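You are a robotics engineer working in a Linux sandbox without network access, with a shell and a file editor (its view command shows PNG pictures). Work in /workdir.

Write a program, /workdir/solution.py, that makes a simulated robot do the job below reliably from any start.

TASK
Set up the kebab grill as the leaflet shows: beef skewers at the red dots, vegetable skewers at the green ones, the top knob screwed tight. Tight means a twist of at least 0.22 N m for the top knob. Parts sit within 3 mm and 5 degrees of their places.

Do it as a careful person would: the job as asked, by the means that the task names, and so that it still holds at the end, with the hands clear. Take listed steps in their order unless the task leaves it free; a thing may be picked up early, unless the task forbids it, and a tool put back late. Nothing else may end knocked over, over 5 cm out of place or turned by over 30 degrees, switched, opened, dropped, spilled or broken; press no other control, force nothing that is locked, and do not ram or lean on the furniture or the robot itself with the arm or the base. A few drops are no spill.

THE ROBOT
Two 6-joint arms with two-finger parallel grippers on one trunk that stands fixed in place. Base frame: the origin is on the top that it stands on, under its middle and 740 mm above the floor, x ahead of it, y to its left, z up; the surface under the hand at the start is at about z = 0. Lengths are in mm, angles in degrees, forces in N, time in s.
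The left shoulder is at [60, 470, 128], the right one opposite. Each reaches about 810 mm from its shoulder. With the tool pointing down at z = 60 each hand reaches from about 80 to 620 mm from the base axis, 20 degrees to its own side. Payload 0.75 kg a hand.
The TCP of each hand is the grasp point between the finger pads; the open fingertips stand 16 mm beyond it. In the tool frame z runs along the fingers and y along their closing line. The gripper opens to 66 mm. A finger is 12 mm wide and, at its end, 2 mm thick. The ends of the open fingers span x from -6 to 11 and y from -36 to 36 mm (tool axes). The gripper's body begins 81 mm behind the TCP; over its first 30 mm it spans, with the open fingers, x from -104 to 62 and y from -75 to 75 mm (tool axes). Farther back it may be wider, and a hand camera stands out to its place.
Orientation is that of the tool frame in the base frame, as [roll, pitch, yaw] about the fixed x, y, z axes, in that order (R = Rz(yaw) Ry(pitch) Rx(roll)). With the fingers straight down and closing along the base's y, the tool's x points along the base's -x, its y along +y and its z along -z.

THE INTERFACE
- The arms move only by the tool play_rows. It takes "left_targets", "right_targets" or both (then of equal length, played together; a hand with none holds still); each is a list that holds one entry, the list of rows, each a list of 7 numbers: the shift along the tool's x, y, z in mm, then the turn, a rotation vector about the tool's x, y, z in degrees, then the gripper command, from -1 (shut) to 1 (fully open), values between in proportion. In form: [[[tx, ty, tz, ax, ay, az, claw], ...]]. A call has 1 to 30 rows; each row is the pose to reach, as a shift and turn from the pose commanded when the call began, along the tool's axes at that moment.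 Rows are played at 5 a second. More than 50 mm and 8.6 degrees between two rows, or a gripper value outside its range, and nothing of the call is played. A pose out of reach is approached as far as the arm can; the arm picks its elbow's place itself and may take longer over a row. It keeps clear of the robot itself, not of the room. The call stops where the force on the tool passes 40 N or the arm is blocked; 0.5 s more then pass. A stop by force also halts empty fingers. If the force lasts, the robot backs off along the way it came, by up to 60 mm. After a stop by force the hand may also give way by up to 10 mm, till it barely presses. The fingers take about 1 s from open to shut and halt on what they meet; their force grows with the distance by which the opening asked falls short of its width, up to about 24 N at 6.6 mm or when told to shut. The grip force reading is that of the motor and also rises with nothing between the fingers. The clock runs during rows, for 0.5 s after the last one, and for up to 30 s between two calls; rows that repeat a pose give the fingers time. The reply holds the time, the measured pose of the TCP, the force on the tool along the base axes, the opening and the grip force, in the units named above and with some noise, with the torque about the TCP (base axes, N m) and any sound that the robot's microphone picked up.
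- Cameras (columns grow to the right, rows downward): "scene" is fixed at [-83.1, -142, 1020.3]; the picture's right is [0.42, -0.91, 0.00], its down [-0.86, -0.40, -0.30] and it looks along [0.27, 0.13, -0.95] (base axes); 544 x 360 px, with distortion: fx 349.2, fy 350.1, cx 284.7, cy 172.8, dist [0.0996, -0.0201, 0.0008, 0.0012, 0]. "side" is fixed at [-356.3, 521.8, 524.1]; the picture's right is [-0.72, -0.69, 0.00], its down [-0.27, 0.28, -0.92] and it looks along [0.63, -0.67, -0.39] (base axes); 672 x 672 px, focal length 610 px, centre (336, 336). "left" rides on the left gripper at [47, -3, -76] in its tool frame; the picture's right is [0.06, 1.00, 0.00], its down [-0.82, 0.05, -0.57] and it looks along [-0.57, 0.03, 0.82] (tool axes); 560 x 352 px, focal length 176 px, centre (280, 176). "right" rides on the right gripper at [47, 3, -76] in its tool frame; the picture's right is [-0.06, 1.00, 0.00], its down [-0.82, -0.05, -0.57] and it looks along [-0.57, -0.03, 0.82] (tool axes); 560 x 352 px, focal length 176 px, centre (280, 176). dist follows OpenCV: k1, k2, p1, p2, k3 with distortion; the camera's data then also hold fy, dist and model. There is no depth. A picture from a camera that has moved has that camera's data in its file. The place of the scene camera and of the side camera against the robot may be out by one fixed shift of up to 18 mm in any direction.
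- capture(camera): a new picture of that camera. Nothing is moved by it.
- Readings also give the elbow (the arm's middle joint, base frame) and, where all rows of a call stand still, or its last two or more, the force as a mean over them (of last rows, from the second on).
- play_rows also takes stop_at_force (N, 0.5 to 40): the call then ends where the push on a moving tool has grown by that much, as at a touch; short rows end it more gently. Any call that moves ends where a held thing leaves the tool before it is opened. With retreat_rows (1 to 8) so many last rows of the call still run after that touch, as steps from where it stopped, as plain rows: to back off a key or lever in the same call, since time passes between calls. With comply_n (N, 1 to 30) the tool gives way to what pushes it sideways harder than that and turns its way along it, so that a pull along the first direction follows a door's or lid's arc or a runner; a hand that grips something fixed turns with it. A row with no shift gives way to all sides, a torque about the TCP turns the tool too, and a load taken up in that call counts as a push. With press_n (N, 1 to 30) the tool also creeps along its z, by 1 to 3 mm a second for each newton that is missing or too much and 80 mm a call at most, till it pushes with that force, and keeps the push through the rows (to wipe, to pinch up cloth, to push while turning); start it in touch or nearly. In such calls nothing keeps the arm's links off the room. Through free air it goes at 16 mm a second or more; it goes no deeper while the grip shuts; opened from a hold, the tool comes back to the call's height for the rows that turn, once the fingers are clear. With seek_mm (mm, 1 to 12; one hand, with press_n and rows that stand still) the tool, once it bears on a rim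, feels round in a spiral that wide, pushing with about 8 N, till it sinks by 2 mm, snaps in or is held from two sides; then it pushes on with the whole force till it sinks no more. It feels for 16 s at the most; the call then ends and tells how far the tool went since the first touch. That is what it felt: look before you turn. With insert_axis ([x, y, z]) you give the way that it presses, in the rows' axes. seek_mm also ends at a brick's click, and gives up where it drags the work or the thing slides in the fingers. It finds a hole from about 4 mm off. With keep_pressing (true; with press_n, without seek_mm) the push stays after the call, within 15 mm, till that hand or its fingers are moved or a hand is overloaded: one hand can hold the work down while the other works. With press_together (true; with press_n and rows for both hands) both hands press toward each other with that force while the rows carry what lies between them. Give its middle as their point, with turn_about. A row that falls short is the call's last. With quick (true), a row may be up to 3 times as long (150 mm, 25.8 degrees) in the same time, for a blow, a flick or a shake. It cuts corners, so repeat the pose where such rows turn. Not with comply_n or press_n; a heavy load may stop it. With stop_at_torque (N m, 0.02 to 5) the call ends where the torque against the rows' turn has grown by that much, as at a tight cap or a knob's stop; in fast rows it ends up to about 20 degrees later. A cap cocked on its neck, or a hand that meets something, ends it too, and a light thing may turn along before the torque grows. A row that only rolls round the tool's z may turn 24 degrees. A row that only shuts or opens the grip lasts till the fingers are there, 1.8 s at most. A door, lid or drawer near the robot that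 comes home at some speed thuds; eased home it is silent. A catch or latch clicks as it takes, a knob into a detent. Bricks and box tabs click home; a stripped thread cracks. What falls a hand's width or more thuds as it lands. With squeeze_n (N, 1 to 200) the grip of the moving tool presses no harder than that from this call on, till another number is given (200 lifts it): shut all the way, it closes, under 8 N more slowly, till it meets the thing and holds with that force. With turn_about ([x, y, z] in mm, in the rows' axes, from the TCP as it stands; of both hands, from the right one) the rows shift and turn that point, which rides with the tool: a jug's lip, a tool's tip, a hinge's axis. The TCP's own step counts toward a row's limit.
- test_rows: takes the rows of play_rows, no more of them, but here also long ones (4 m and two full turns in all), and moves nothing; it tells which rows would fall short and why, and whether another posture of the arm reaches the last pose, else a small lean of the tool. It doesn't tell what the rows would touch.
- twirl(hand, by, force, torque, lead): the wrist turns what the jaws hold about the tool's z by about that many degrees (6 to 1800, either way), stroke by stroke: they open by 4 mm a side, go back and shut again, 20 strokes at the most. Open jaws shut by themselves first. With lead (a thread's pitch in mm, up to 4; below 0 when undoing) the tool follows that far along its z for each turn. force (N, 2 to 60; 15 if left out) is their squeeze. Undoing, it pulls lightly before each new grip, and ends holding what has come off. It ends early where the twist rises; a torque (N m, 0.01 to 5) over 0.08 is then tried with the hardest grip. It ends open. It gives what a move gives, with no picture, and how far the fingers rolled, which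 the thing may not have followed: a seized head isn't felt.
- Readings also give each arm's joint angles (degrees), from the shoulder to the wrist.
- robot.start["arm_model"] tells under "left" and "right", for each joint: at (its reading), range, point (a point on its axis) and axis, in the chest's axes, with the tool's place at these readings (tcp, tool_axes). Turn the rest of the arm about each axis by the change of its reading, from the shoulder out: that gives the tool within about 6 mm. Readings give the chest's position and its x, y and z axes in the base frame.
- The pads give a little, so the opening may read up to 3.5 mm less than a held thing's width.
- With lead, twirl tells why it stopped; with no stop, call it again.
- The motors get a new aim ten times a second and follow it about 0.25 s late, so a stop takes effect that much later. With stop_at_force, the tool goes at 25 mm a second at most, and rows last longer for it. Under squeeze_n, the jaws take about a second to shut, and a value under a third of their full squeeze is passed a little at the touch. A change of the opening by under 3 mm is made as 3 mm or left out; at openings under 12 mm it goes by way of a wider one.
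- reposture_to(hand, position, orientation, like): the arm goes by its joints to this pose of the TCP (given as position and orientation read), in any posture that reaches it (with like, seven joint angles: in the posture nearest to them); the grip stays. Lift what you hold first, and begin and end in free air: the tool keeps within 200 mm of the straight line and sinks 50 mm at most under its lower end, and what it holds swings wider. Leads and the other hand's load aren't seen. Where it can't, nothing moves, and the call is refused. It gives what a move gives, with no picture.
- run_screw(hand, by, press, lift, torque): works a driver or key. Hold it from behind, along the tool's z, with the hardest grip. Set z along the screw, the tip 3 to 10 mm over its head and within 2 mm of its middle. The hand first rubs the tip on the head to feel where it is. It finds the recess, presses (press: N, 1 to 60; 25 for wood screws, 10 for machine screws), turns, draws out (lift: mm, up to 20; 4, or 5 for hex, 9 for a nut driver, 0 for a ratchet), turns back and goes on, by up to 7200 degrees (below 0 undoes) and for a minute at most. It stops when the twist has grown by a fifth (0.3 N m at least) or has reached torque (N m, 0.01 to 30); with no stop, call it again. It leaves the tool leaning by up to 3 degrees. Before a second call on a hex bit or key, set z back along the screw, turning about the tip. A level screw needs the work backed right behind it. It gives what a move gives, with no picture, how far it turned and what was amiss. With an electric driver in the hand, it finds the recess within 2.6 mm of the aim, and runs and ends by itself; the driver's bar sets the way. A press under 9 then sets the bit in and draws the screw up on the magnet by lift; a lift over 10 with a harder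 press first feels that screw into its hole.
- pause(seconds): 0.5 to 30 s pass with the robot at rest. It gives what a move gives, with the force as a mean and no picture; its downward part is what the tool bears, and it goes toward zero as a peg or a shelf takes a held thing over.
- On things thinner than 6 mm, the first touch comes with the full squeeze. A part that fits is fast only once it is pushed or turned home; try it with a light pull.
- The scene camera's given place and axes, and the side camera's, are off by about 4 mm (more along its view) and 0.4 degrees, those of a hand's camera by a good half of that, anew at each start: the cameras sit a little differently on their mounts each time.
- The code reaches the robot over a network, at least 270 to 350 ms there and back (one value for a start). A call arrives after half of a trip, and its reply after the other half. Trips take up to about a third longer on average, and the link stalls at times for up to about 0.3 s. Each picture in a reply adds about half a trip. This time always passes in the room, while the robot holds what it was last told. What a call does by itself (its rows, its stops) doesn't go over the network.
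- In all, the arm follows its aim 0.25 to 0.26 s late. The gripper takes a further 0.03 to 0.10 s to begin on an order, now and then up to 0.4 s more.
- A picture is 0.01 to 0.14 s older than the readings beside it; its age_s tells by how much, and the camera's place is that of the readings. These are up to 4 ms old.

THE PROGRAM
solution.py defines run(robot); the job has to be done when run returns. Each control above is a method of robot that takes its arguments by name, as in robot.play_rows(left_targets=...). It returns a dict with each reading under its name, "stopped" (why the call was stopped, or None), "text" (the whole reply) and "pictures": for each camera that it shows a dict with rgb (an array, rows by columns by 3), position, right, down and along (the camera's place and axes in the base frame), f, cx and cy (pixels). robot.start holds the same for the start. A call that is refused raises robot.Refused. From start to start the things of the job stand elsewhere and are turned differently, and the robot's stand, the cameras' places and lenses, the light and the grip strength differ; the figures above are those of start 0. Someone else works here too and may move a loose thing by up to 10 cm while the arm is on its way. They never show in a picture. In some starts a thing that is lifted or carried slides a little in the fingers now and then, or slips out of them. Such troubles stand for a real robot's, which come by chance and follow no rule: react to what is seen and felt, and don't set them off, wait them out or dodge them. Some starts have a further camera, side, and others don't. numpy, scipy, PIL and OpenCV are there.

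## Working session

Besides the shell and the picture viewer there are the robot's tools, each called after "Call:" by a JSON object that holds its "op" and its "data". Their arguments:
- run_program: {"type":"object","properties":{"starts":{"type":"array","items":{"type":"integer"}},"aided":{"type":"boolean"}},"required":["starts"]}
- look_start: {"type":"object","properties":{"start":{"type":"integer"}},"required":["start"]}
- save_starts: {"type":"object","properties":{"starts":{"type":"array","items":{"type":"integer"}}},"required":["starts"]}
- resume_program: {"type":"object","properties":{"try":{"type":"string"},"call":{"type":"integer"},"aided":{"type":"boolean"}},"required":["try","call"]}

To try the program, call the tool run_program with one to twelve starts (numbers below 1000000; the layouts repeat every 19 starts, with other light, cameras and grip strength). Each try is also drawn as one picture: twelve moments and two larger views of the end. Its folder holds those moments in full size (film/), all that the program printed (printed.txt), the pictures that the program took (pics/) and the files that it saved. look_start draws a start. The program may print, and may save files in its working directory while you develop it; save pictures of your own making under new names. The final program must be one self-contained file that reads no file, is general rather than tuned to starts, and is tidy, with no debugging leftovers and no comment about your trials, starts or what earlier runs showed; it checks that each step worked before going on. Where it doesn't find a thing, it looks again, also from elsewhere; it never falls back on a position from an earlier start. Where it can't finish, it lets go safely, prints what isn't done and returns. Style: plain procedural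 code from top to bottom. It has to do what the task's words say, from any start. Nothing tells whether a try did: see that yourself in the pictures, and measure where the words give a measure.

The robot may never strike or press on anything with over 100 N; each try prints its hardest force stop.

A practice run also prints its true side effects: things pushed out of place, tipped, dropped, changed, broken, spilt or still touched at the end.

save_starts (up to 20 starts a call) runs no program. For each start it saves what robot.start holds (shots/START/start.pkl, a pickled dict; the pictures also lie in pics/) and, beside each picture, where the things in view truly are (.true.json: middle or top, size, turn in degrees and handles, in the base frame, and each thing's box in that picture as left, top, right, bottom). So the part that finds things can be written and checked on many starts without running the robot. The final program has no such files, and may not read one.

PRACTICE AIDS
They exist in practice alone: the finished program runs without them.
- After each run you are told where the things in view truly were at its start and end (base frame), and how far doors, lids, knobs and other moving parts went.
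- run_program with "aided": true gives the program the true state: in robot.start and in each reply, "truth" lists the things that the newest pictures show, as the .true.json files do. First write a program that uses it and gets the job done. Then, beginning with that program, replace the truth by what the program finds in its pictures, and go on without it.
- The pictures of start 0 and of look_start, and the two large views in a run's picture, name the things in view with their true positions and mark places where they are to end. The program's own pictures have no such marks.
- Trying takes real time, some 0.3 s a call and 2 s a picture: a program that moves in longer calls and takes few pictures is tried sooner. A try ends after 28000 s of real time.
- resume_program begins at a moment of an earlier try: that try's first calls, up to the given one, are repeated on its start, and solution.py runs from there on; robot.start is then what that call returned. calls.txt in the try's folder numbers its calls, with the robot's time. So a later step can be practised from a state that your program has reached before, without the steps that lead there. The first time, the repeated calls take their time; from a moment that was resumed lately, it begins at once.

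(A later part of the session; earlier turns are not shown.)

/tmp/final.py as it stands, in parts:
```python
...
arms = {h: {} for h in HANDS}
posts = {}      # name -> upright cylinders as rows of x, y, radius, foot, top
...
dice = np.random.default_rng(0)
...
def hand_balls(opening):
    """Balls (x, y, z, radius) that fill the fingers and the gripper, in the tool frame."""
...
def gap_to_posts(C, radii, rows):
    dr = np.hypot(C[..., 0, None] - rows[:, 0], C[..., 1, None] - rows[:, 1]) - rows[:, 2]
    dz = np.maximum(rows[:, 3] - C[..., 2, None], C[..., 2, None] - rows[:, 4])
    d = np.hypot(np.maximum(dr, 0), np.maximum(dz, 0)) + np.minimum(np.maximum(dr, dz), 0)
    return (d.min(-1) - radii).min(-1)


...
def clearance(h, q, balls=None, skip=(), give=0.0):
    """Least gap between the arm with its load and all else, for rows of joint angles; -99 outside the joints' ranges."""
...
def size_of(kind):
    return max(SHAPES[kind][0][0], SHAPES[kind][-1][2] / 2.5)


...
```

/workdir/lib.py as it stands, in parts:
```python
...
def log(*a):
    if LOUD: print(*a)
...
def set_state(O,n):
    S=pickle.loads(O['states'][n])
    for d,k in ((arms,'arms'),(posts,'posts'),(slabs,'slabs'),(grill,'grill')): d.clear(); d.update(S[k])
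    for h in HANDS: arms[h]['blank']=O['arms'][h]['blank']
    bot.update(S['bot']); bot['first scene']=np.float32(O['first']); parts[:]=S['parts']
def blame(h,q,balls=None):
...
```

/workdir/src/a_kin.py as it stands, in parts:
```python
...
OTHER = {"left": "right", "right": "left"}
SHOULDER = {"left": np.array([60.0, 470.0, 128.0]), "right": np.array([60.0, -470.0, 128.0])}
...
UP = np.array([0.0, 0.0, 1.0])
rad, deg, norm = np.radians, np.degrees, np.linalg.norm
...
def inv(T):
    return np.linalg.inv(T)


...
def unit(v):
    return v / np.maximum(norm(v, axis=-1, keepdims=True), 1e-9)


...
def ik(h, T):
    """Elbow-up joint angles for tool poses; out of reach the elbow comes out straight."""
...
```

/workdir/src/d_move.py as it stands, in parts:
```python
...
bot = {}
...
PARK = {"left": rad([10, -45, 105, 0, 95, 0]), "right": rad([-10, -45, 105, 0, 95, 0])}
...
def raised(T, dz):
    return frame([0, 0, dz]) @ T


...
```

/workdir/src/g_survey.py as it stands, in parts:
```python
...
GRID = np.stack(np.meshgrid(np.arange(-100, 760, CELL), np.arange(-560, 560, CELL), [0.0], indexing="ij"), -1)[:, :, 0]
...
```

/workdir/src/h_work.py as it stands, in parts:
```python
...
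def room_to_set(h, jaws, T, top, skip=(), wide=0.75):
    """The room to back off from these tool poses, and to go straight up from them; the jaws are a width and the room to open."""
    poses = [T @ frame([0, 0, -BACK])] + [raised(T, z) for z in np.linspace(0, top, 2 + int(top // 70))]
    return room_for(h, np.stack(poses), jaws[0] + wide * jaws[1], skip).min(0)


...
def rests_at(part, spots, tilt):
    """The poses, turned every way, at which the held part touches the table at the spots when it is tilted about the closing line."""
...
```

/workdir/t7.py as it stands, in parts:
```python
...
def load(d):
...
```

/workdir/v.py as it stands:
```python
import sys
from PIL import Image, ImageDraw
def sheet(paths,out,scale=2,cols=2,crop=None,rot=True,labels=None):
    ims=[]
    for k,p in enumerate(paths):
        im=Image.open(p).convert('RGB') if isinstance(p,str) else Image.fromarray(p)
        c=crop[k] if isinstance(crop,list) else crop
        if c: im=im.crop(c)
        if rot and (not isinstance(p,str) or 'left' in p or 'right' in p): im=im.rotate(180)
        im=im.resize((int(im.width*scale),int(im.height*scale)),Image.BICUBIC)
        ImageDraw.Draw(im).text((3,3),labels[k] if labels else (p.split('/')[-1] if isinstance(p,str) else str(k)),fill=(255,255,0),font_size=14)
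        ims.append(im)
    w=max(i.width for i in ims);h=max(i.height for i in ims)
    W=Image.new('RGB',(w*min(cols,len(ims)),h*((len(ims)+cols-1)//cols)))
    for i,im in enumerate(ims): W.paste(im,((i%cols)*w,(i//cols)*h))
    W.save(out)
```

```bash
cd /workdir && awk '/MOUNT beef/{p=1} p' runs/022_start1014/log.txt | grep -v "note None" | cut -c1-190 | head -150
```

```text
267 614s p54 MOUNT beef skewer 2 5 left 22.14 25.00 under [-17.4   0.3 101.3 -23.   88.7 115.3]
272 633s p55 locate beef skewer 2 0.82 [ 3.3 -3.1 -0. ]
274 635s p56 locate beef skewer 2 0.95 [-0.7 -0.7 -0. ]
277 640s p56 shut [-0.4  0.3 -2.3] 8.90 23.80
278 643s p56 bring True 23.04 [-59.   27.3  44.9  -0.4  83.    0.9]
281 653s p57 base 0.95 22 [ 0.2 -0.2 -0.1 -0.3]
284 666s p57 peer right 1.00 164.19 [-0.8 -0.6  0.2] 0.95
285 666s p58 base 0.72 36 [-1.1 -0.3  0.4  0.3]
285 666s p58 side 0.90 -6.05 0.00 rod 109.17 -4.23 square 0.91
286 670s p58   at 33.00 [-0.5 -0.4 32.8] [ 3.5 -5.6  1.6]
287 672s p58   at 16.00 [-0.5 -0.4 16.2] [ 2.7 -4.9  1.2]
288 674s p58   at 4.50 [-0.4 -0.3  4.3] [ 3.2 -5.8  1.9]
289 676s p58   at -7.00 [-1.2 -1.8 -1.3] [ 2.1 -3.9  2.1]
290 676s p59 side 0.88 -4.03 -3.00 rod 4.84 -7.06 square 0.81
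295 684s p60 LEFT beef skewer 2 0.76 [ 2.6  5.4 -0.3] 0.00
295 684s p60 base 0.81 31 [-0.  -0.   0.1  0.4]
295 684s p60 CHECKPOINT step
295 684s p60 MOUNT beef skewer 1 1 left 23.08 25.00 under [-59.  -19.6 121.8  21.1  62.5 -56.3]
300 698s p61 locate beef skewer 1 0.66 [ 3.  -2.8  0. ]
302 700s p62 locate beef skewer 1 0.80 [ 0.1 -0.4  0.1]
306 706s p62 shut [-0.4  0.4 -0.2] 8.90 24.30
307 709s p62 bring True 20.75 [-59.4   9.7  72.1  15.9  78.8 -39.7]
309 712s p63 base 0.96 27 [ 0.2 -0.6 -0.1 -0.1]
310 720s p63 peer right 1.00 223.80 [-0.8 -0.5  0. ] 0.42
311 720s p64 base 0.76 94 [-0.1  1.   0.6 -0.2]
311 720s p64 side 0.73 -13.10 0.00 rod 3.90 -14.92 square 0.77
312 723s p64   at 33.00 [ 0.4  1.1 33.7] [ 3.1 -4.1  1.5]
317 729s p64   at 16.00 [ 2.8 -2.7 26.3] [ 2.7 -2.4  6. ]
318 731s p64   at 42.00 [-1.5 -1.9 41.8] [-1.6  2.6 -2.8]
319 731s p65 base 0.75 12 [ 0.3  0.1 -0.   0. ]
321 742s p65 peer right 1.00 233.67 [-0.8 -0.5  0. ] 0.40
322 742s p66 base 0.86 35 [-0.7  0.7  0.  -0.3]
322 742s p66 side 0.57 -8.06 0.00 rod 0.91 -10.68 square 0.76
323 745s p66   at 33.00 [-0.7  0.3 33.8] [ 1.4 -3.1  0.8]
325 748s p66   at 16.00 [-0.1 -0.5 18.3] [ 3.1 -3.4  0.7]
326 750s p66   at 4.50 [-0.2 -1.3  6.9] [ 2.4 -2.4  0.6]
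327 752s p66   at -7.00 [-0.1 -0.2 -4.9] [0.4 0.1 0.1]
328 753s p66   at -13.00 [ -0.2   0.  -12.2] [ 1.4 -0.9  0.6]
329 756s p66   at 42.00 [-1.3 -0.3 43.2] [-1.2  2.5 -3. ]
330 756s p67 base 0.00 6 [0. 0. 0. 0.]
331 760s p67 peer right 1.00 202.37 [-0.8 -0.5  0.3] 0.32
332 760s p68 base 0.78 60 [-0.5  0.5 -0.3  0.2]
332 760s p68 side 0.58 1.01 -1.50 rod 4.55 3.02 square 0.68
333 762s p68   at 33.00 [-1.8 -2.  33.9] [ 0.  -1.3  0.5]
338 768s p68   at 16.00 [ 1.6 -0.9 18.4] [ 1.3 -2.4  1.7]
339 770s p68   at 4.50 [ 2.  -1.5  6.2] [ 0.2 -2.2  0.6]
340 772s p68   at -7.00 [ 2.9 -0.8 -4.7] [-0.1 -0.3  0.9]
341 773s p68   at -13.00 [  2.6  -0.9 -11.2] [0.  0.3 1.5]
342 776s p68   at 42.00 [ 2.2 -0.9 44. ] [-1.7  3.4 -2.4]
343 776s p69 base 0.00 5 [-0.1  0.1 -0.   0. ]
344 778s p69 peer right 1.00 215.31 [-0.9 -0.4  0.3] 0.25
345 778s p70 base 0.73 55 [-0.5  0.3 -0.3  0.2]
345 778s p70 side 0.65 -0.00 -1.50 rod 3.04 2.02 square 0.64
346 780s p70   at 33.00 [ 2.7 -0.7 33.4] [ 1.9 -2.3  1.2]
351 786s p70   at 16.00 [-0.8 -2.7 16.8] [ 2.4 -4.7  0.6]
352 788s p70   at 4.50 [ 0.3 -3.9  6.4] [ 1.1 -1.9  0.7]
353 790s p70   at -7.00 [ 0.6 -2.6 -4.1] [ 0.2 -1.   0. ]
354 791s p70   at -13.00 [  0.6  -3.2 -11.8] [ 0.9 -0.2  1.8]
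355 794s p70   at 42.00 [-1.  -3.6 43.6] [-2.   3.3 -3.1]
356 794s p71 base 0.00 5 [0. 0. 0. 0.]
357 797s p71 peer right 1.00 216.19 [-0.9 -0.4  0.2] 0.29
358 797s p72 base 0.89 46 [ 0.1  0.5 -0.2  0. ]
358 797s p72 side 0.63 2.02 -1.50 rod 3.09 2.82 square 0.68
359 800s p72   at 33.00 [-1.2 -4.2 34.1] [ 2.  -4.   0.5]
363 805s p72   at 16.00 [ 1.1  0.9 16.5] [ 2.7 -4.1  0.5]
364 806s p72   at 4.50 [0.9 1.9 6.6] [ 0.8 -2.5  0.9]
365 808s p72   at -7.00 [ 3.1  2.2 -4. ] [ 0.8 -0.6  1. ]
366 810s p72   at -13.00 [  1.9   3.  -11.9] [-1.1 -0.5  1.4]
367 812s p72   at 42.00 [-0.1  1.4 40.6] [-2.   3.3 -3.1]
368 812s p73 base 1.00 6 [-0.3 -0.  -0.   0. ]
370 823s p73 peer right 1.00 207.65 [-0.8 -0.5  0. ] 0.42
371 823s p74 base 0.84 31 [-0.4  0.5  0.  -0.1]
371 823s p74 side 0.51 -0.00 0.00 rod 7.45 2.62 square 0.77
372 825s p74   at 33.00 [ 1.4  1.4 33.6] [ 0.1 -1.2  1. ]
376 830s p74   at 16.00 [-1.3 -0.4 13.7] [ 1.5 -2.3  0.9]
377 832s p74   at 4.50 [-0.9 -1.5  2.8] [ 0.6 -0.9  0.9]
378 834s p74   at -7.00 [-0.9  1.1 -8.2] [ 0.6 -0.8  1.7]
379 835s p74   at -13.00 [  1.1   0.3 -11.8] [ 0.1 -1.1  4.2]
380 838s p74   at 42.00 [-2.   0.  40.1] [-1.6  0.2 -2.3]
381 838s p75 base 1.00 8 [ 0.  0. -0.  0.]
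382 841s p75 peer right 1.00 221.12 [-0.9 -0.5 -0. ] 0.34
383 841s p76 base 0.74 31 [ 0.   0.4  0.2 -0.1]
383 841s p76 side 0.75 -0.00 0.00 rod 2.65 -0.00 square 0.74
384 844s p76   at 33.00 [-2.4 -2.3 34.6] [ 1.  -3.8  0.9]
389 850s p76   at 16.00 [ 1.2  1.6 19.6] [ 0.8 -2.8  0.2]
390 852s p76   at 4.50 [1.6 0.8 8.2] [ 1.1 -1.   0.8]
391 854s p76   at -7.00 [ 1.   0.1 -4.4] [ 0.1 -0.8  0.7]
392 855s p76   at -13.00 [  2.1  -0.1 -11.9] [ 0.7 -0.9  3.5]
393 858s p76   at 42.00 [ 0.2  0.3 41.2] [-1.8  4.3 -2. ]
394 858s p77 base 1.00 6 [-0.1  0.1 -0.   0. ]
395 861s p77 peer right 1.00 228.65 [-0.9 -0.5  0. ] 0.40
396 861s p78 base 0.79 62 [-0.1  1.1  0.1 -0.2]
396 861s p78 side 0.56 -0.00 0.00 rod 5.24 3.63 square 0.77
397 863s p78   at 33.00 [ 1.2  1.1 34.6] [ 1.3 -0.8  1.2]
399 866s p78   at 16.00 [ 5.2 -3.  26.1] [ 0.9 -2.1  8.6]
400 868s p78   at 42.00 [-1.3 -1.6 40.7] [-3.   3.5 -3.3]
400 868s p78 TROUBLE the beef skewer doesn't go on
400 868s p78 CHECKPOINT trouble
403 879s p78 TROUBLE there is no room to put the beef skewer down
403 879s p78 CHECKPOINT trouble
404 883s p78 TROUBLE there is no room to put the beef skewer down
404 883s p78 CHECKPOINT trouble
405 887s p78 TROUBLE there is no room to put the beef skewer down
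405 887s p78 CHECKPOINT trouble
406 891s p78 TROUBLE there is no room to put the beef skewer down
406 891s p78 CHECKPOINT trouble
407 894s p78 TROUBLE there is no room to put the beef skewer down
407 894s p78 CHECKPOINT trouble
408 896s p78 TROUBLE there is no room to put the beef skewer down
408 896s p78 CHECKPOINT trouble
409 899s p78 TROUBLE there is no room to put the beef skewer down
409 899s p78 CHECKPOINT trouble
410 901s p78 TROUBLE there is no room to put the beef skewer down
410 901s p78 CHECKPOINT trouble
411 903s p78 TROUBLE there is no room to put the beef skewer down
411 903s p78 CHECKPOINT trouble
412 906s p78 TROUBLE there is no room to put the beef skewer down
412 906s p78 CHECKPOINT trouble
413 908s p78 TROUBLE there is no room to put the beef skewer down
413 908s p78 CHECKPOINT trouble
414 910s p78 TROUBLE there is no room to put the beef skewer down
414 910s p78 CHECKPOINT trouble
415 913s p78 TROUBLE there is no room to put the beef skewer down
415 913s p78 CHECKPOINT trouble
416 915s p78 TROUBLE there is no room to put the beef skewer down
416 915s p78 CHECKPOINT trouble
417 917s p78 TROUBLE there is no room to put the beef skewer down
417 917s p78 CHECKPOINT trouble
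418 919s p78 TROUBLE there is no room to put the beef skewer down
418 919s p78 CHECKPOINT trouble
419 921s p78 TROUBLE there is no room to put the beef skewer down
419 921s p78 CHECKPOINT trouble
420 922s p78 TROUBLE there is no room to put the beef skewer down
420 922s p78 CHECKPOINT trouble
421 924s p78 TROUBLE there is no room to put the beef skewer down
421 924s p78 CHECKPOINT trouble
425 940s p78 play_rows | stopped in row 25 (left hand): the force on the tool changed by as much as was asked; the commanded pose now lies on the row's line, as far along as the tool got | 
```

View /workdir/runs/022_start1014/film.png

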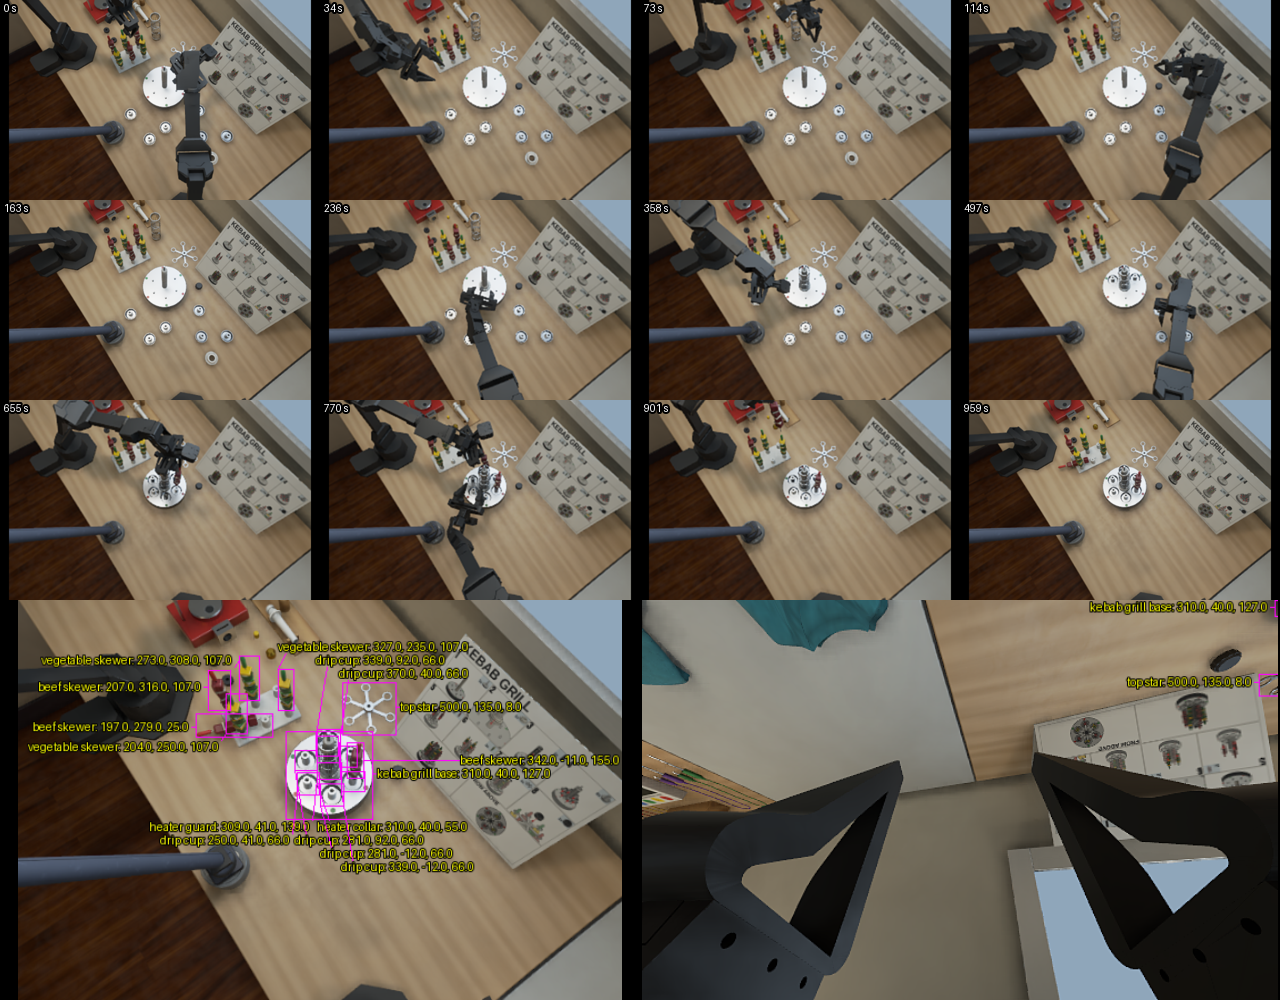

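```bash
cd /workdir && cat t100.py; python t100.py 022_start1014 63 64 66 68 70 76
```

```text
from lib import *
d=sys.argv[1]; O=load_run(d); ims=[]
for n in map(int,sys.argv[2:]):
    v=O['V'][n]; ims.append(cv2.resize(np.clip(v['rgb'],0,255).astype(np.uint8),(784,493),interpolation=cv2.INTER_CUBIC))
    cv2.putText(ims[-1],'p%d %s'%(n,v.get('hand','scene')),(5,20),0,0.7,(255,255,0),2)
while len(ims)%2: ims.append(0*ims[0])
from PIL import Image
Image.fromarray(np.vstack([np.hstack(ims[i:i+2]) for i in range(0,len(ims),2)])).save('view/a.png')Traceback (most recent call last):
  File "/workdir/t100.py", line 2, in <module>
    d=sys.argv[1]; O=load_run(d); ims=[]
                     ~~~~~~~~^^^
  File "/workdir/lib.py", line 19, in load_run
    O=pickle.load(open(d+'/out.pkl','rb')); files=sorted((f for f in glob.glob(d+'/pics/*.png') if not f.split('/')[-1].startswith('000')),key=lambda f:int(f.split('/')[-1].split('_')[0]))
                  ~~~~^^^^^^^^^^^^^^^^^^^
FileNotFoundError: [Errno 2] No such file or directory: '022_start1014/out.pkl'
```

```bash
cd /workdir && python t100.py runs/022_start1014 63 64 66 68 70 76; cat lib.py
```

```text
import glob,pickle,sys,time
exec(''.join(open(f).read() for f in sorted(glob.glob('/workdir/src/[a-h]_*.py'))))
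from v import sheet
np.set_printoptions(precision=2,suppress=True,linewidth=200)
def draw(v,T,e,scale=3,crop=None,dim=True):
    im=cv2.resize(np.clip(v['rgb']*((0.7+0.3*v['open'][...,None]) if dim else 1),0,255).astype(np.uint8),None,fx=scale,fy=scale,interpolation=cv2.INTER_CUBIC)
    if e is not None and len(e):
        for p in (project(v,e[:,:3],T)+.5)*scale-.5: cv2.circle(im,(int(round(p[0])),int(round(p[1]))),1 if scale>2 else 0,(255,0,255),-1)
    if crop is not None:
        pad=400*scale; im=np.pad(im,((pad,pad),(pad,pad),(0,0))); x0,y0=[int(np.clip(c,-380,700)*scale)+pad for c in crop[:2]]
        im=im[y0:y0+int((crop[3]-crop[1])*scale),x0:x0+int((crop[2]-crop[0])*scale)]
    return np.ascontiguousarray(im)
def load_out(d):
    O=pickle.load(open(d+'/out.pkl','rb'))
    for v in O.get('views',[]): v['rgb']=v['rgb'].astype(np.float32); v['open']=v['open'].astype(np.float32)
    return O
def load_run(d):
    from PIL import Image
    O=pickle.load(open(d+'/out.pkl','rb')); files=sorted((f for f in glob.glob(d+'/pics/*.png') if not f.split('/')[-1].startswith('000')),key=lambda f:int(f.split('/')[-1].split('_')[0]))
    V={}
    for v,f in zip(O['views'],files):
        v['rgb']=np.asarray(Image.open(f).convert('RGB'),np.float32); v['open']=np.ones(v['rgb'].shape[:2],np.float32); V[v['n']]=v
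        if 'hand' in v: cover_fingers(v,O['arms'][v['hand']]['mount'],v['opening'])
    O['V']=V; return O
def held_pic(v,scale=2,crop=(140,20,420,300),G='G1'):
    if G in v:
        C=v[G]@inv(v['holder'])@v['T']; return draw(v,C,np.vstack([part_edges(v['kind'],C),v.get('food',np.zeros((0,12)))]),scale,crop,False)
    return draw(v,None,None,scale,crop,False)
posts['mast']=np.array([[0,0,55,0,110.]])
def log(*a):
    if LOUD: print(*a)
LOUD=[]
def set_state(O,n):
    S=pickle.loads(O['states'][n])
    for d,k in ((arms,'arms'),(posts,'posts'),(slabs,'slabs'),(grill,'grill')): d.clear(); d.update(S[k])
    for h in HANDS: arms[h]['blank']=O['arms'][h]['blank']
    bot.update(S['bot']); bot['first scene']=np.float32(O['first']); parts[:]=S['parts']
def blame(h,q,balls=None):
    names=list(posts)+list(slabs)+[OTHER[h]]; out={}
    posts['far']=np.array([[9999,9999,1,0,1.]])
    for n in names:
        c=clearance(h,q,balls,skip=[m for m in names if m!=n]).min()
        if c<30: out[n]=round(float(c),1)
    out['floor/self']=round(float(clearance(h,q,balls,skip=names).min()),1); out['joints']=round(float(joint_room(h,np.atleast_2d(q)).min()),1)
    del posts['far']; return out
```

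View /workdir/view/a.png

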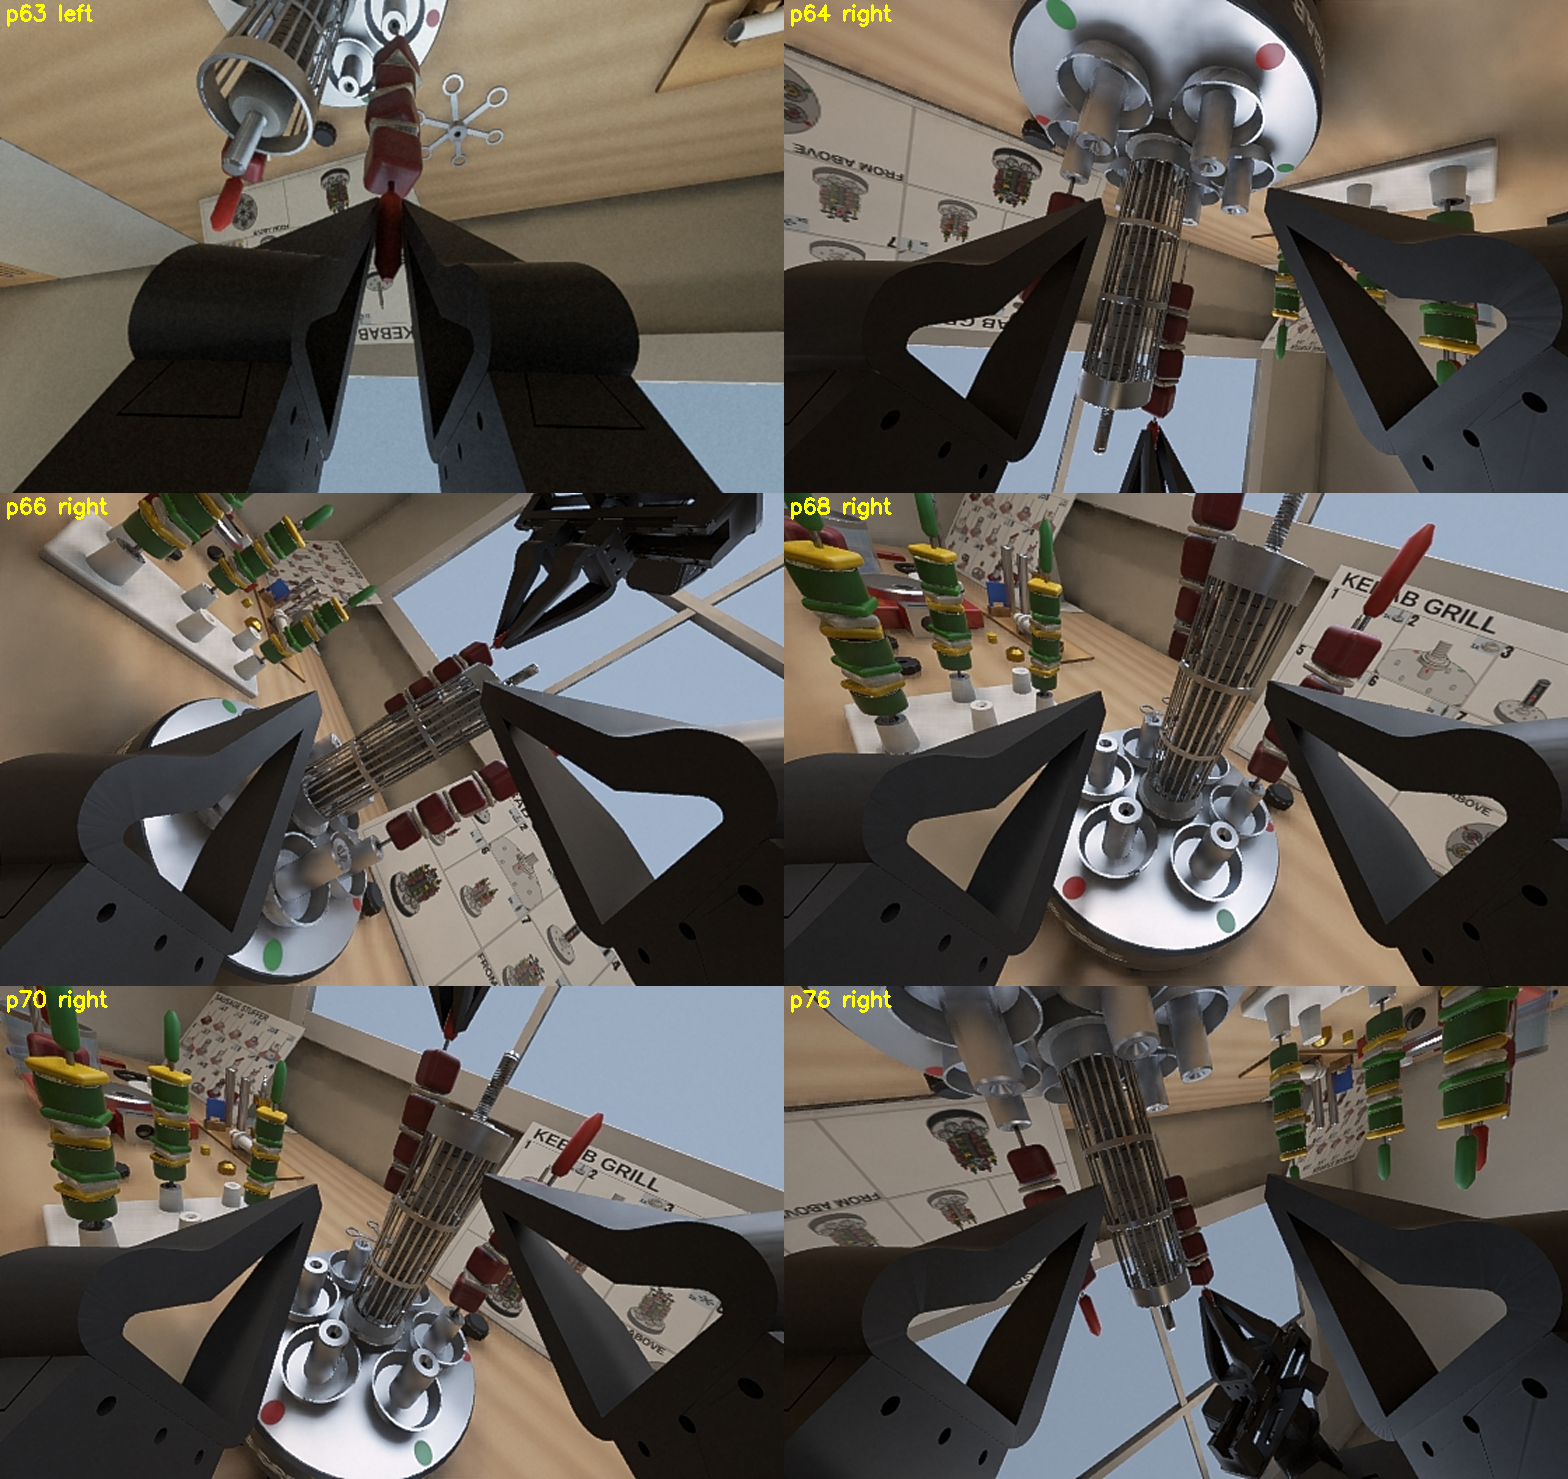

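```bash
cd /workdir && cat > t110.py <<'EOF'
from lib import *
import re
rows=[]
for d in sorted(glob.glob('runs/02[012]_*')):
    try: O=pickle.load(open(d+'/out.pkl','rb'))
    except Exception: continue
    V={v['n']:v for v in O['views']}
    L=open(d+'/log.txt').read().splitlines()
    cur=None
    for i,l in enumerate(L):
        w=l.split()
        if len(w)>4 and w[3]=='MOUNT': cur=l; att=0
        if len(w)>4 and w[3]=='side' and not any(' at ' in x for x in L[i-2:i] if '  at ' in x and ' at 42' not in x):
            v=V[int(w[2][1:])]
            if 'G1' not in v: continue
            T=v['holder']@inv(v['G1']); eye=v['T'][:3,3]; B=O['grill']['T'][:3,3]
            way=unit((eye-T[:3,3])[:2]); g=(B-T[:3,3])[:2]
            gap=abs(way[0]*g[1]-way[1]*g[0])-23 if way@g>0 else 99
            nxt=[x for x in L[i+1:i+14]]
            res='?'
            for x in nxt:
                if ' LEFT ' in x: res='ok'; break
                if ' at 42' in x: res='FAIL'; break
                if ' peer ' in x or 'TROUBLE' in x: res='-'; break
            rows.append((d[5:],cur.split()[4][:4],cur.split()[7],cur.split()[8],att,float(w[4]),float(w[5]),float(w[8]),float(w[9]),float(w[11]),gap,res)); att+=1
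first=[r for r in rows if r[4]==0]
print(len(first),'first attempts; fails',sum(r[-1]=='FAIL' for r in first))
for r in rows:
    if r[-1]!='ok' or r[4]>0 or r[10]<20: print('%s %s pl%s %s att%d score %.2f sw %.1f rod %.0f %.1f sq %.2f gap %.0f %s'%r)
for lo,hi in ((-99,12),(12,20),(20,40),(40,999)):
    s=[r for r in first if lo<=r[10]<hi]; print('gap',lo,hi,len(s),'rod ok',sum(r[7]>40 for r in s),'fail',sum(r[-1]=='FAIL' for r in s))
for lo,hi in ((0,.5),(.5,.7),(.7,.85),(.85,1.1)):
    s=[r for r in first if lo<=r[9]<hi]; print('sq',lo,hi,len(s),'rod ok',sum(r[7]>40 for r in s),'fail',sum(r[-1]=='FAIL' for r in s))
for lo,hi in ((-99,20),(20,40),(40,999)):
    s=[r for r in first if lo<=r[7]<hi]; print('rod',lo,hi,len(s),'fail',sum(r[-1]=='FAIL' for r in s))
print('swing abs pct',np.percentile([abs(r[8]) for r in first],[50,75,90,99]))
EOF
python t110.py; grep -c "" /dev/null; cat > t111.py <<'EOF'
from lib import *
O=pickle.load(open('runs/022_start1014/out.pkl','rb')); print(sorted(O['states']))
set_state(O,400); h,part=bot['busy']; part=[p for p in parts if p['name']==part['name']][0]
print(h,part['name'],part['grasp'],part['jaws'],arms[h]['opening'])
arms[OTHER[h]]['q']=PARK[OTHER[h]]
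kind,G=part['kind'],part['grasp']
spots = GRID[::8, ::8].reshape(-1, 3)
spots = spots[(spots[:, 0] > 100) & (spots[:, 0] < 460) & (np.abs(spots[:, 1]) < 320)]
worth = np.minimum(gap_to_posts(spots[:, None] + 5 * UP, 0, np.vstack(list(posts.values()))), size_of(kind) + 55) - 0.05 * np.abs(spots[:, 1])
worth += dice.uniform(0, 12, len(spots)) - 0.4 * np.maximum(norm(spots - SHOULDER[h], axis=1) - 540, 0)
spots = spots[np.argsort(-worth)]
print(spots[:14,:2].T)
for some in (spots[:14], spots[14:260:5]):
  for tilt in rad([90,-90]):
    seats=rests_at(part,some,tilt)
    a=room_to_set(h, part["jaws"], seats @ G, 50); b=clearance(h, ik(h, raised(seats @ G, 20)))
    k=np.argmax(np.minimum(a,b)); print(deg(tilt),a.max(),b.max(),np.minimum(a,b).max(),(seats[k]@G)[:3,2:].T,blame(h,ik(h,seats[k]@G),hand_balls(29)))
EOF
python t111.py
```

```text
197 first attempts; fails 15
020_start302 beef pl1 left att0 score 0.82 sw 1.0 rod 185 0.6 sq 0.88 gap 7 ok
020_start305 vege pl2 left att0 score 0.45 sw 6.0 rod 6 4.0 sq 0.99 gap 12 FAIL
020_start305 vege pl2 left att1 score 0.45 sw -7.1 rod 57 -7.9 sq 0.92 gap 13 FAIL
020_start305 vege pl2 left att2 score 0.30 sw -1.0 rod 4 -4.0 sq 0.92 gap 10 FAIL
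020_start305 vege pl2 left att3 score 0.38 sw -13.1 rod 14 -12.1 sq 0.96 gap 9 FAIL
020_start305 vege pl2 left att4 score 0.44 sw -12.1 rod 52 -13.1 sq 0.97 gap 11 ok
020_start311 beef pl1 left att0 score 0.74 sw -6.0 rod 165 -4.4 sq 0.78 gap 6 ok
020_start312 beef pl3 left att0 score 0.78 sw 3.0 rod 59 4.0 sq 0.87 gap 8 ok
020_start314 beef pl3 left att0 score 0.71 sw 3.0 rod 1 7.1 sq 0.86 gap 17 ok
020_start315 beef pl1 left att0 score 0.78 sw -1.0 rod 57 -2.2 sq 0.97 gap 12 ok
021_start1000 vege pl0 left att0 score 0.77 sw 3.0 rod 49 5.2 sq 0.73 gap 99 FAIL
021_start1000 vege pl0 left att1 score 0.75 sw -4.0 rod 69 -6.0 sq 0.80 gap 99 ok
021_start1001 vege pl0 left att0 score 0.65 sw -0.0 rod 35 -2.4 sq 0.76 gap 99 FAIL
021_start1001 vege pl0 left att1 score 0.41 sw -7.1 rod 21 -3.0 sq 0.98 gap 7 FAIL
021_start1001 vege pl0 left att2 score 0.47 sw -1.0 rod 59 1.4 sq 0.96 gap 8 ok
021_start1004 beef pl1 left att0 score 0.82 sw -5.0 rod 58 -2.6 sq 0.71 gap 6 ok
021_start1004 vege pl4 left att0 score 0.82 sw -2.0 rod 46 -4.0 sq 0.96 gap 99 FAIL
021_start1004 vege pl4 left att1 score 0.83 sw -0.0 rod 38 -3.4 sq 0.94 gap 99 ok
021_start1004 vege pl0 left att0 score 0.76 sw 4.0 rod 75 5.2 sq 0.64 gap 99 FAIL
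021_start1004 vege pl0 left att1 score 0.80 sw -5.0 rod 114 -5.0 sq 0.82 gap 99 ok
021_start1005 beef pl1 left att0 score 0.88 sw 1.0 rod 54 0.6 sq 0.93 gap 8 ok
021_start1005 vege pl4 left att0 score 0.62 sw 8.1 rod 22 6.0 sq 0.96 gap 99 FAIL
021_start1005 vege pl4 left att1 score 0.64 sw -5.0 rod 50 -5.0 sq 0.95 gap 99 ok
021_start1005 vege pl2 left att0 score 0.57 sw 7.1 rod 11 3.0 sq 0.70 gap 35 FAIL
021_start1005 vege pl2 left att1 score 0.53 sw -6.0 rod 5 -9.9 sq 0.66 gap 37 FAIL
021_start1005 vege pl2 left att2 score 0.58 sw -4.0 rod 30 -7.3 sq 0.66 gap 35 FAIL
021_start1005 vege pl2 left att3 score 0.64 sw -3.0 rod 31 -5.4 sq 0.56 gap 99 FAIL
021_start1005 vege pl2 left att4 score 0.63 sw -4.0 rod 53 -6.2 sq 0.70 gap 36 FAIL
021_start1005 vege pl2 left att5 score 0.55 sw -0.0 rod 48 -1.4 sq 0.63 gap 99 FAIL
021_start1005 vege pl2 left att6 score 0.59 sw -1.0 rod 37 -3.6 sq 0.64 gap 36 ok
021_start1007 beef pl5 right att0 score 0.85 sw 1.0 rod 159 1.2 sq 0.91 gap 16 ok
021_start1008 vege pl2 left att0 score 0.67 sw 7.1 rod 13 9.9 sq 0.96 gap 11 FAIL
021_start1008 vege pl2 left att1 score 0.58 sw -4.0 rod 8 -4.0 sq 0.99 gap 11 FAIL
021_start1008 vege pl2 left att2 score 0.60 sw -7.1 rod 12 -7.3 sq 0.96 gap 11 FAIL
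021_start1008 vege pl2 left att3 score 0.65 sw -4.0 rod 20 -3.6 sq 0.90 gap 12 FAIL
021_start1008 vege pl2 left att4 score 0.59 sw -8.1 rod 34 -7.7 sq 0.97 gap 9 ok
021_start1009 beef pl1 left att0 score 0.88 sw -7.1 rod 2 -3.8 sq 0.91 gap 22 FAIL
021_start1009 beef pl1 left att1 score 0.89 sw -1.0 rod 24 1.2 sq 0.88 gap 32 ok
021_start1010 beef pl5 left att0 score 0.81 sw -11.1 rod 10 -7.1 sq 0.92 gap 99 FAIL
021_start1010 beef pl5 left att1 score 0.86 sw -2.0 rod 19 1.8 sq 0.87 gap 99 FAIL
021_start1010 beef pl5 left att2 score 0.84 sw -2.0 rod 14 2.0 sq 0.96 gap 99 FAIL
021_start1010 beef pl5 left att3 score 0.85 sw -0.0 rod 23 3.2 sq 0.89 gap 99 ok
021_start1010 beef pl1 left att0 score 0.68 sw -2.0 rod 73 -0.2 sq 0.98 gap 6 ok
021_start1011 vege pl4 left att0 score 0.67 sw 10.1 rod 35 6.2 sq 0.97 gap 99 -
021_start1011 vege pl4 left att1 score 0.82 sw 1.0 rod 95 0.2 sq 0.93 gap 99 ok
022_start1012 beef pl1 left att0 score 0.76 sw -0.0 rod 69 -0.6 sq 0.82 gap 6 ok
022_start1014 beef pl1 left att0 score 0.73 sw -13.1 rod 4 -14.9 sq 0.77 gap 4 FAIL
022_start1014 beef pl1 left att1 score 0.57 sw -8.1 rod 1 -10.7 sq 0.76 gap 4 FAIL
022_start1014 beef pl1 left att2 score 0.58 sw 1.0 rod 5 3.0 sq 0.68 gap 6 FAIL
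022_start1014 beef pl1 left att3 score 0.65 sw -0.0 rod 3 2.0 sq 0.64 gap 8 FAIL
022_start1014 beef pl1 left att4 score 0.63 sw 2.0 rod 3 2.8 sq 0.68 gap 7 FAIL
022_start1014 beef pl1 left att5 score 0.51 sw -0.0 rod 7 2.6 sq 0.77 gap 4 FAIL
022_start1014 beef pl1 left att6 score 0.75 sw -0.0 rod 3 -0.0 sq 0.74 gap 9 FAIL
022_start1014 beef pl1 left att7 score 0.56 sw -0.0 rod 5 3.6 sq 0.77 gap 5 FAIL
022_start1015 beef pl3 left att0 score 0.83 sw 1.0 rod 90 3.8 sq 0.82 gap 7 ok
022_start1015 vege pl2 left att0 score 0.32 sw 7.1 rod 14 4.2 sq 0.84 gap 19 ok
022_start1016 beef pl3 left att0 score 0.77 sw 3.0 rod 86 2.8 sq 0.89 gap 99 FAIL
022_start1016 beef pl3 left att1 score 0.81 sw -4.0 rod 51 -6.8 sq 0.85 gap 99 ok
022_start1017 beef pl5 left att0 score 0.82 sw 7.1 rod 61 6.5 sq 0.94 gap 99 FAIL
022_start1017 beef pl5 left att1 score 0.73 sw -2.0 rod 66 -4.6 sq 0.94 gap 99 ok
022_start1018 beef pl1 left att0 score 0.77 sw -3.0 rod 53 -1.8 sq 0.98 gap 4 ok
022_start1020 vege pl4 right att0 score 0.68 sw 1.0 rod 30 -0.0 sq 0.87 gap 12 ok
022_start1020 vege pl0 left att0 score 0.63 sw -2.0 rod 27 0.8 sq 0.96 gap 9 ok
022_start1022 beef pl1 left att0 score 0.66 sw 6.0 rod 75 4.2 sq 0.94 gap 19 ok
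022_start1023 beef pl1 left att0 score 0.81 sw -6.0 rod 117 -3.0 sq 0.76 gap 7 ok
022_start1023 vege pl4 left att0 score 0.86 sw -3.0 rod 58 -6.2 sq 0.95 gap 99 FAIL
022_start1023 vege pl4 left att1 score 0.87 sw -0.0 rod 174 0.6 sq 0.96 gap 99 ok
022_start1023 vege pl0 left att0 score 0.78 sw 4.0 rod 116 5.8 sq 0.70 gap 99 FAIL
022_start1023 vege pl0 left att1 score 0.81 sw -5.0 rod 100 -5.6 sq 0.60 gap 99 ok
gap -99 12 16 rod ok 11 fail 3
gap 12 20 4 rod ok 2 fail 0
gap 20 40 44 rod ok 37 fail 2
gap 40 999 133 rod ok 103 fail 10
sq 0 0.5 1 rod ok 1 fail 0
sq 0.5 0.7 14 rod ok 11 fail 1
sq 0.7 0.85 38 rod ok 30 fail 5
sq 0.85 1.1 144 rod ok 111 fail 9
rod -99 20 22 fail 6
rod 20 40 22 fail 2
rod 40 999 153 fail 7
swing abs pct [2.42 3.83 5.72 9.88]
0
[53, 81, 117, 123, 150, 170, 197, 221, 244, 267, 295, 400, 403, 404, 405, 406, 407, 408, 409, 410, 411, 412, 413, 414, 415, 416, 417, 418, 419, 420, 421]
left beef skewer 1 [[ -0.84   0.18   0.51  -3.56]
 [  0.15   0.98  -0.09   0.64]
 [ -0.52   0.    -0.85 173.53]
 [  0.     0.     0.     1.  ]] (9.6, 26) 8.6
[[ 120.  120.  140.  140.  160.  140.  120.  140.  140.  160.  120.  140.  140.  120.]
 [ 120.  140. -120.  120. -120.  -80.  100. -100.  -20. -140. -140.  -60.  -40. -120.]]
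90.0 -23.272724628448486 -3.2727251052856445 -23.272724628448486 [[ -0.84  -0.15  -0.52]
 [197.37 133.44  18.82]] {'mast': -23.3, 'base': -23.3, 'post': -23.3, 'rack': -23.3, 'beef skewer 3': -23.3, 'vegetable skewer 1': -23.3, 'vegetable skewer 2': -23.3, 'vegetable skewer 3': -23.3, 'star 1': -23.3, 'knob 1': -23.3, 'collar 1': -23.3, 'guard 1': -23.3, 'cup 1': -23.3, 'cup 2': -23.3, 'cup 3': -23.3, 'cup 5': -23.3, 'cup 6': -23.3, 'cup 4': -23.3, 'beef skewer 2': -23.3, 'wall': -23.3, 'other kit': -23.3, ('clutter', -1): -23.3, ('clutter', 1): -23.3, 'leaflet': -23.3, 'unknown': -23.3, 'right': -23.3, 'floor/self': -23.3, 'joints': 30.1}
-90.0 -99.0 -99.0 -99.0 [[  0.84  -0.15   0.52]
 [ 42.7  133.83  11.59]] {'mast': -99.0, 'base': -99.0, 'post': -99.0, 'rack': -99.0, 'beef skewer 3': -99.0, 'vegetable skewer 1': -99.0, 'vegetable skewer 2': -99.0, 'vegetable skewer 3': -99.0, 'star 1': -99.0, 'knob 1': -99.0, 'collar 1': -99.0, 'guard 1': -99.0, 'cup 1': -99.0, 'cup 2': -99.0, 'cup 3': -99.0, 'cup 5': -99.0, 'cup 6': -99.0, 'cup 4': -99.0, 'beef skewer 2': -99.0, 'wall': -99.0, 'other kit': -99.0, ('clutter', -1): -99.0, ('clutter', 1): -99.0, 'leaflet': -99.0, 'unknown': -99.0, 'right': -99.0, 'floor/self': -99.0, 'joints': -6.5}
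90.0 -23.272724628448486 -3.2727251052856445 -23.272724628448486 [[ -0.    -0.85  -0.52]
 [140.2  -61.47  18.82]] {'mast': -23.3, 'base': -23.3, 'post': -23.3, 'rack': -23.3, 'beef skewer 3': -23.3, 'vegetable skewer 1': -23.3, 'vegetable skewer 2': -23.3, 'vegetable skewer 3': -23.3, 'star 1': -23.3, 'knob 1': -23.3, 'collar 1': -23.3, 'guard 1': -23.3, 'cup 1': -23.3, 'cup 2': -23.3, 'cup 3': -23.3, 'cup 5': -23.3, 'cup 6': -23.3, 'cup 4': -23.3, 'beef skewer 2': -23.3, 'wall': -23.3, 'other kit': -23.3, ('clutter', -1): -23.3, ('clutter', 1): -23.3, 'leaflet': -23.3, 'unknown': -23.3, 'right': -23.3, 'floor/self': -23.3, 'joints': 12.8}
-90.0 -99.0 -99.0 -99.0 [[   0.84   -0.15    0.52]
 [  62.7  -126.17   11.59]] {'mast': -99.0, 'base': -99.0, 'post': -99.0, 'rack': -99.0, 'beef skewer 3': -99.0, 'vegetable skewer 1': -99.0, 'vegetable skewer 2': -99.0, 'vegetable skewer 3': -99.0, 'star 1': -99.0, 'knob 1': -99.0, 'collar 1': -99.0, 'guard 1': -99.0, 'cup 1': -99.0, 'cup 2': -99.0, 'cup 3': -99.0, 'cup 5': -99.0, 'cup 6': -99.0, 'cup 4': -99.0, 'beef skewer 2': -99.0, 'wall': -99.0, 'other kit': -99.0, ('clutter', -1): -99.0, ('clutter', 1): -99.0, 'leaflet': -99.0, 'unknown': -99.0, 'right': -99.0, 'floor/self': -99.0, 'joints': -33.2}
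```

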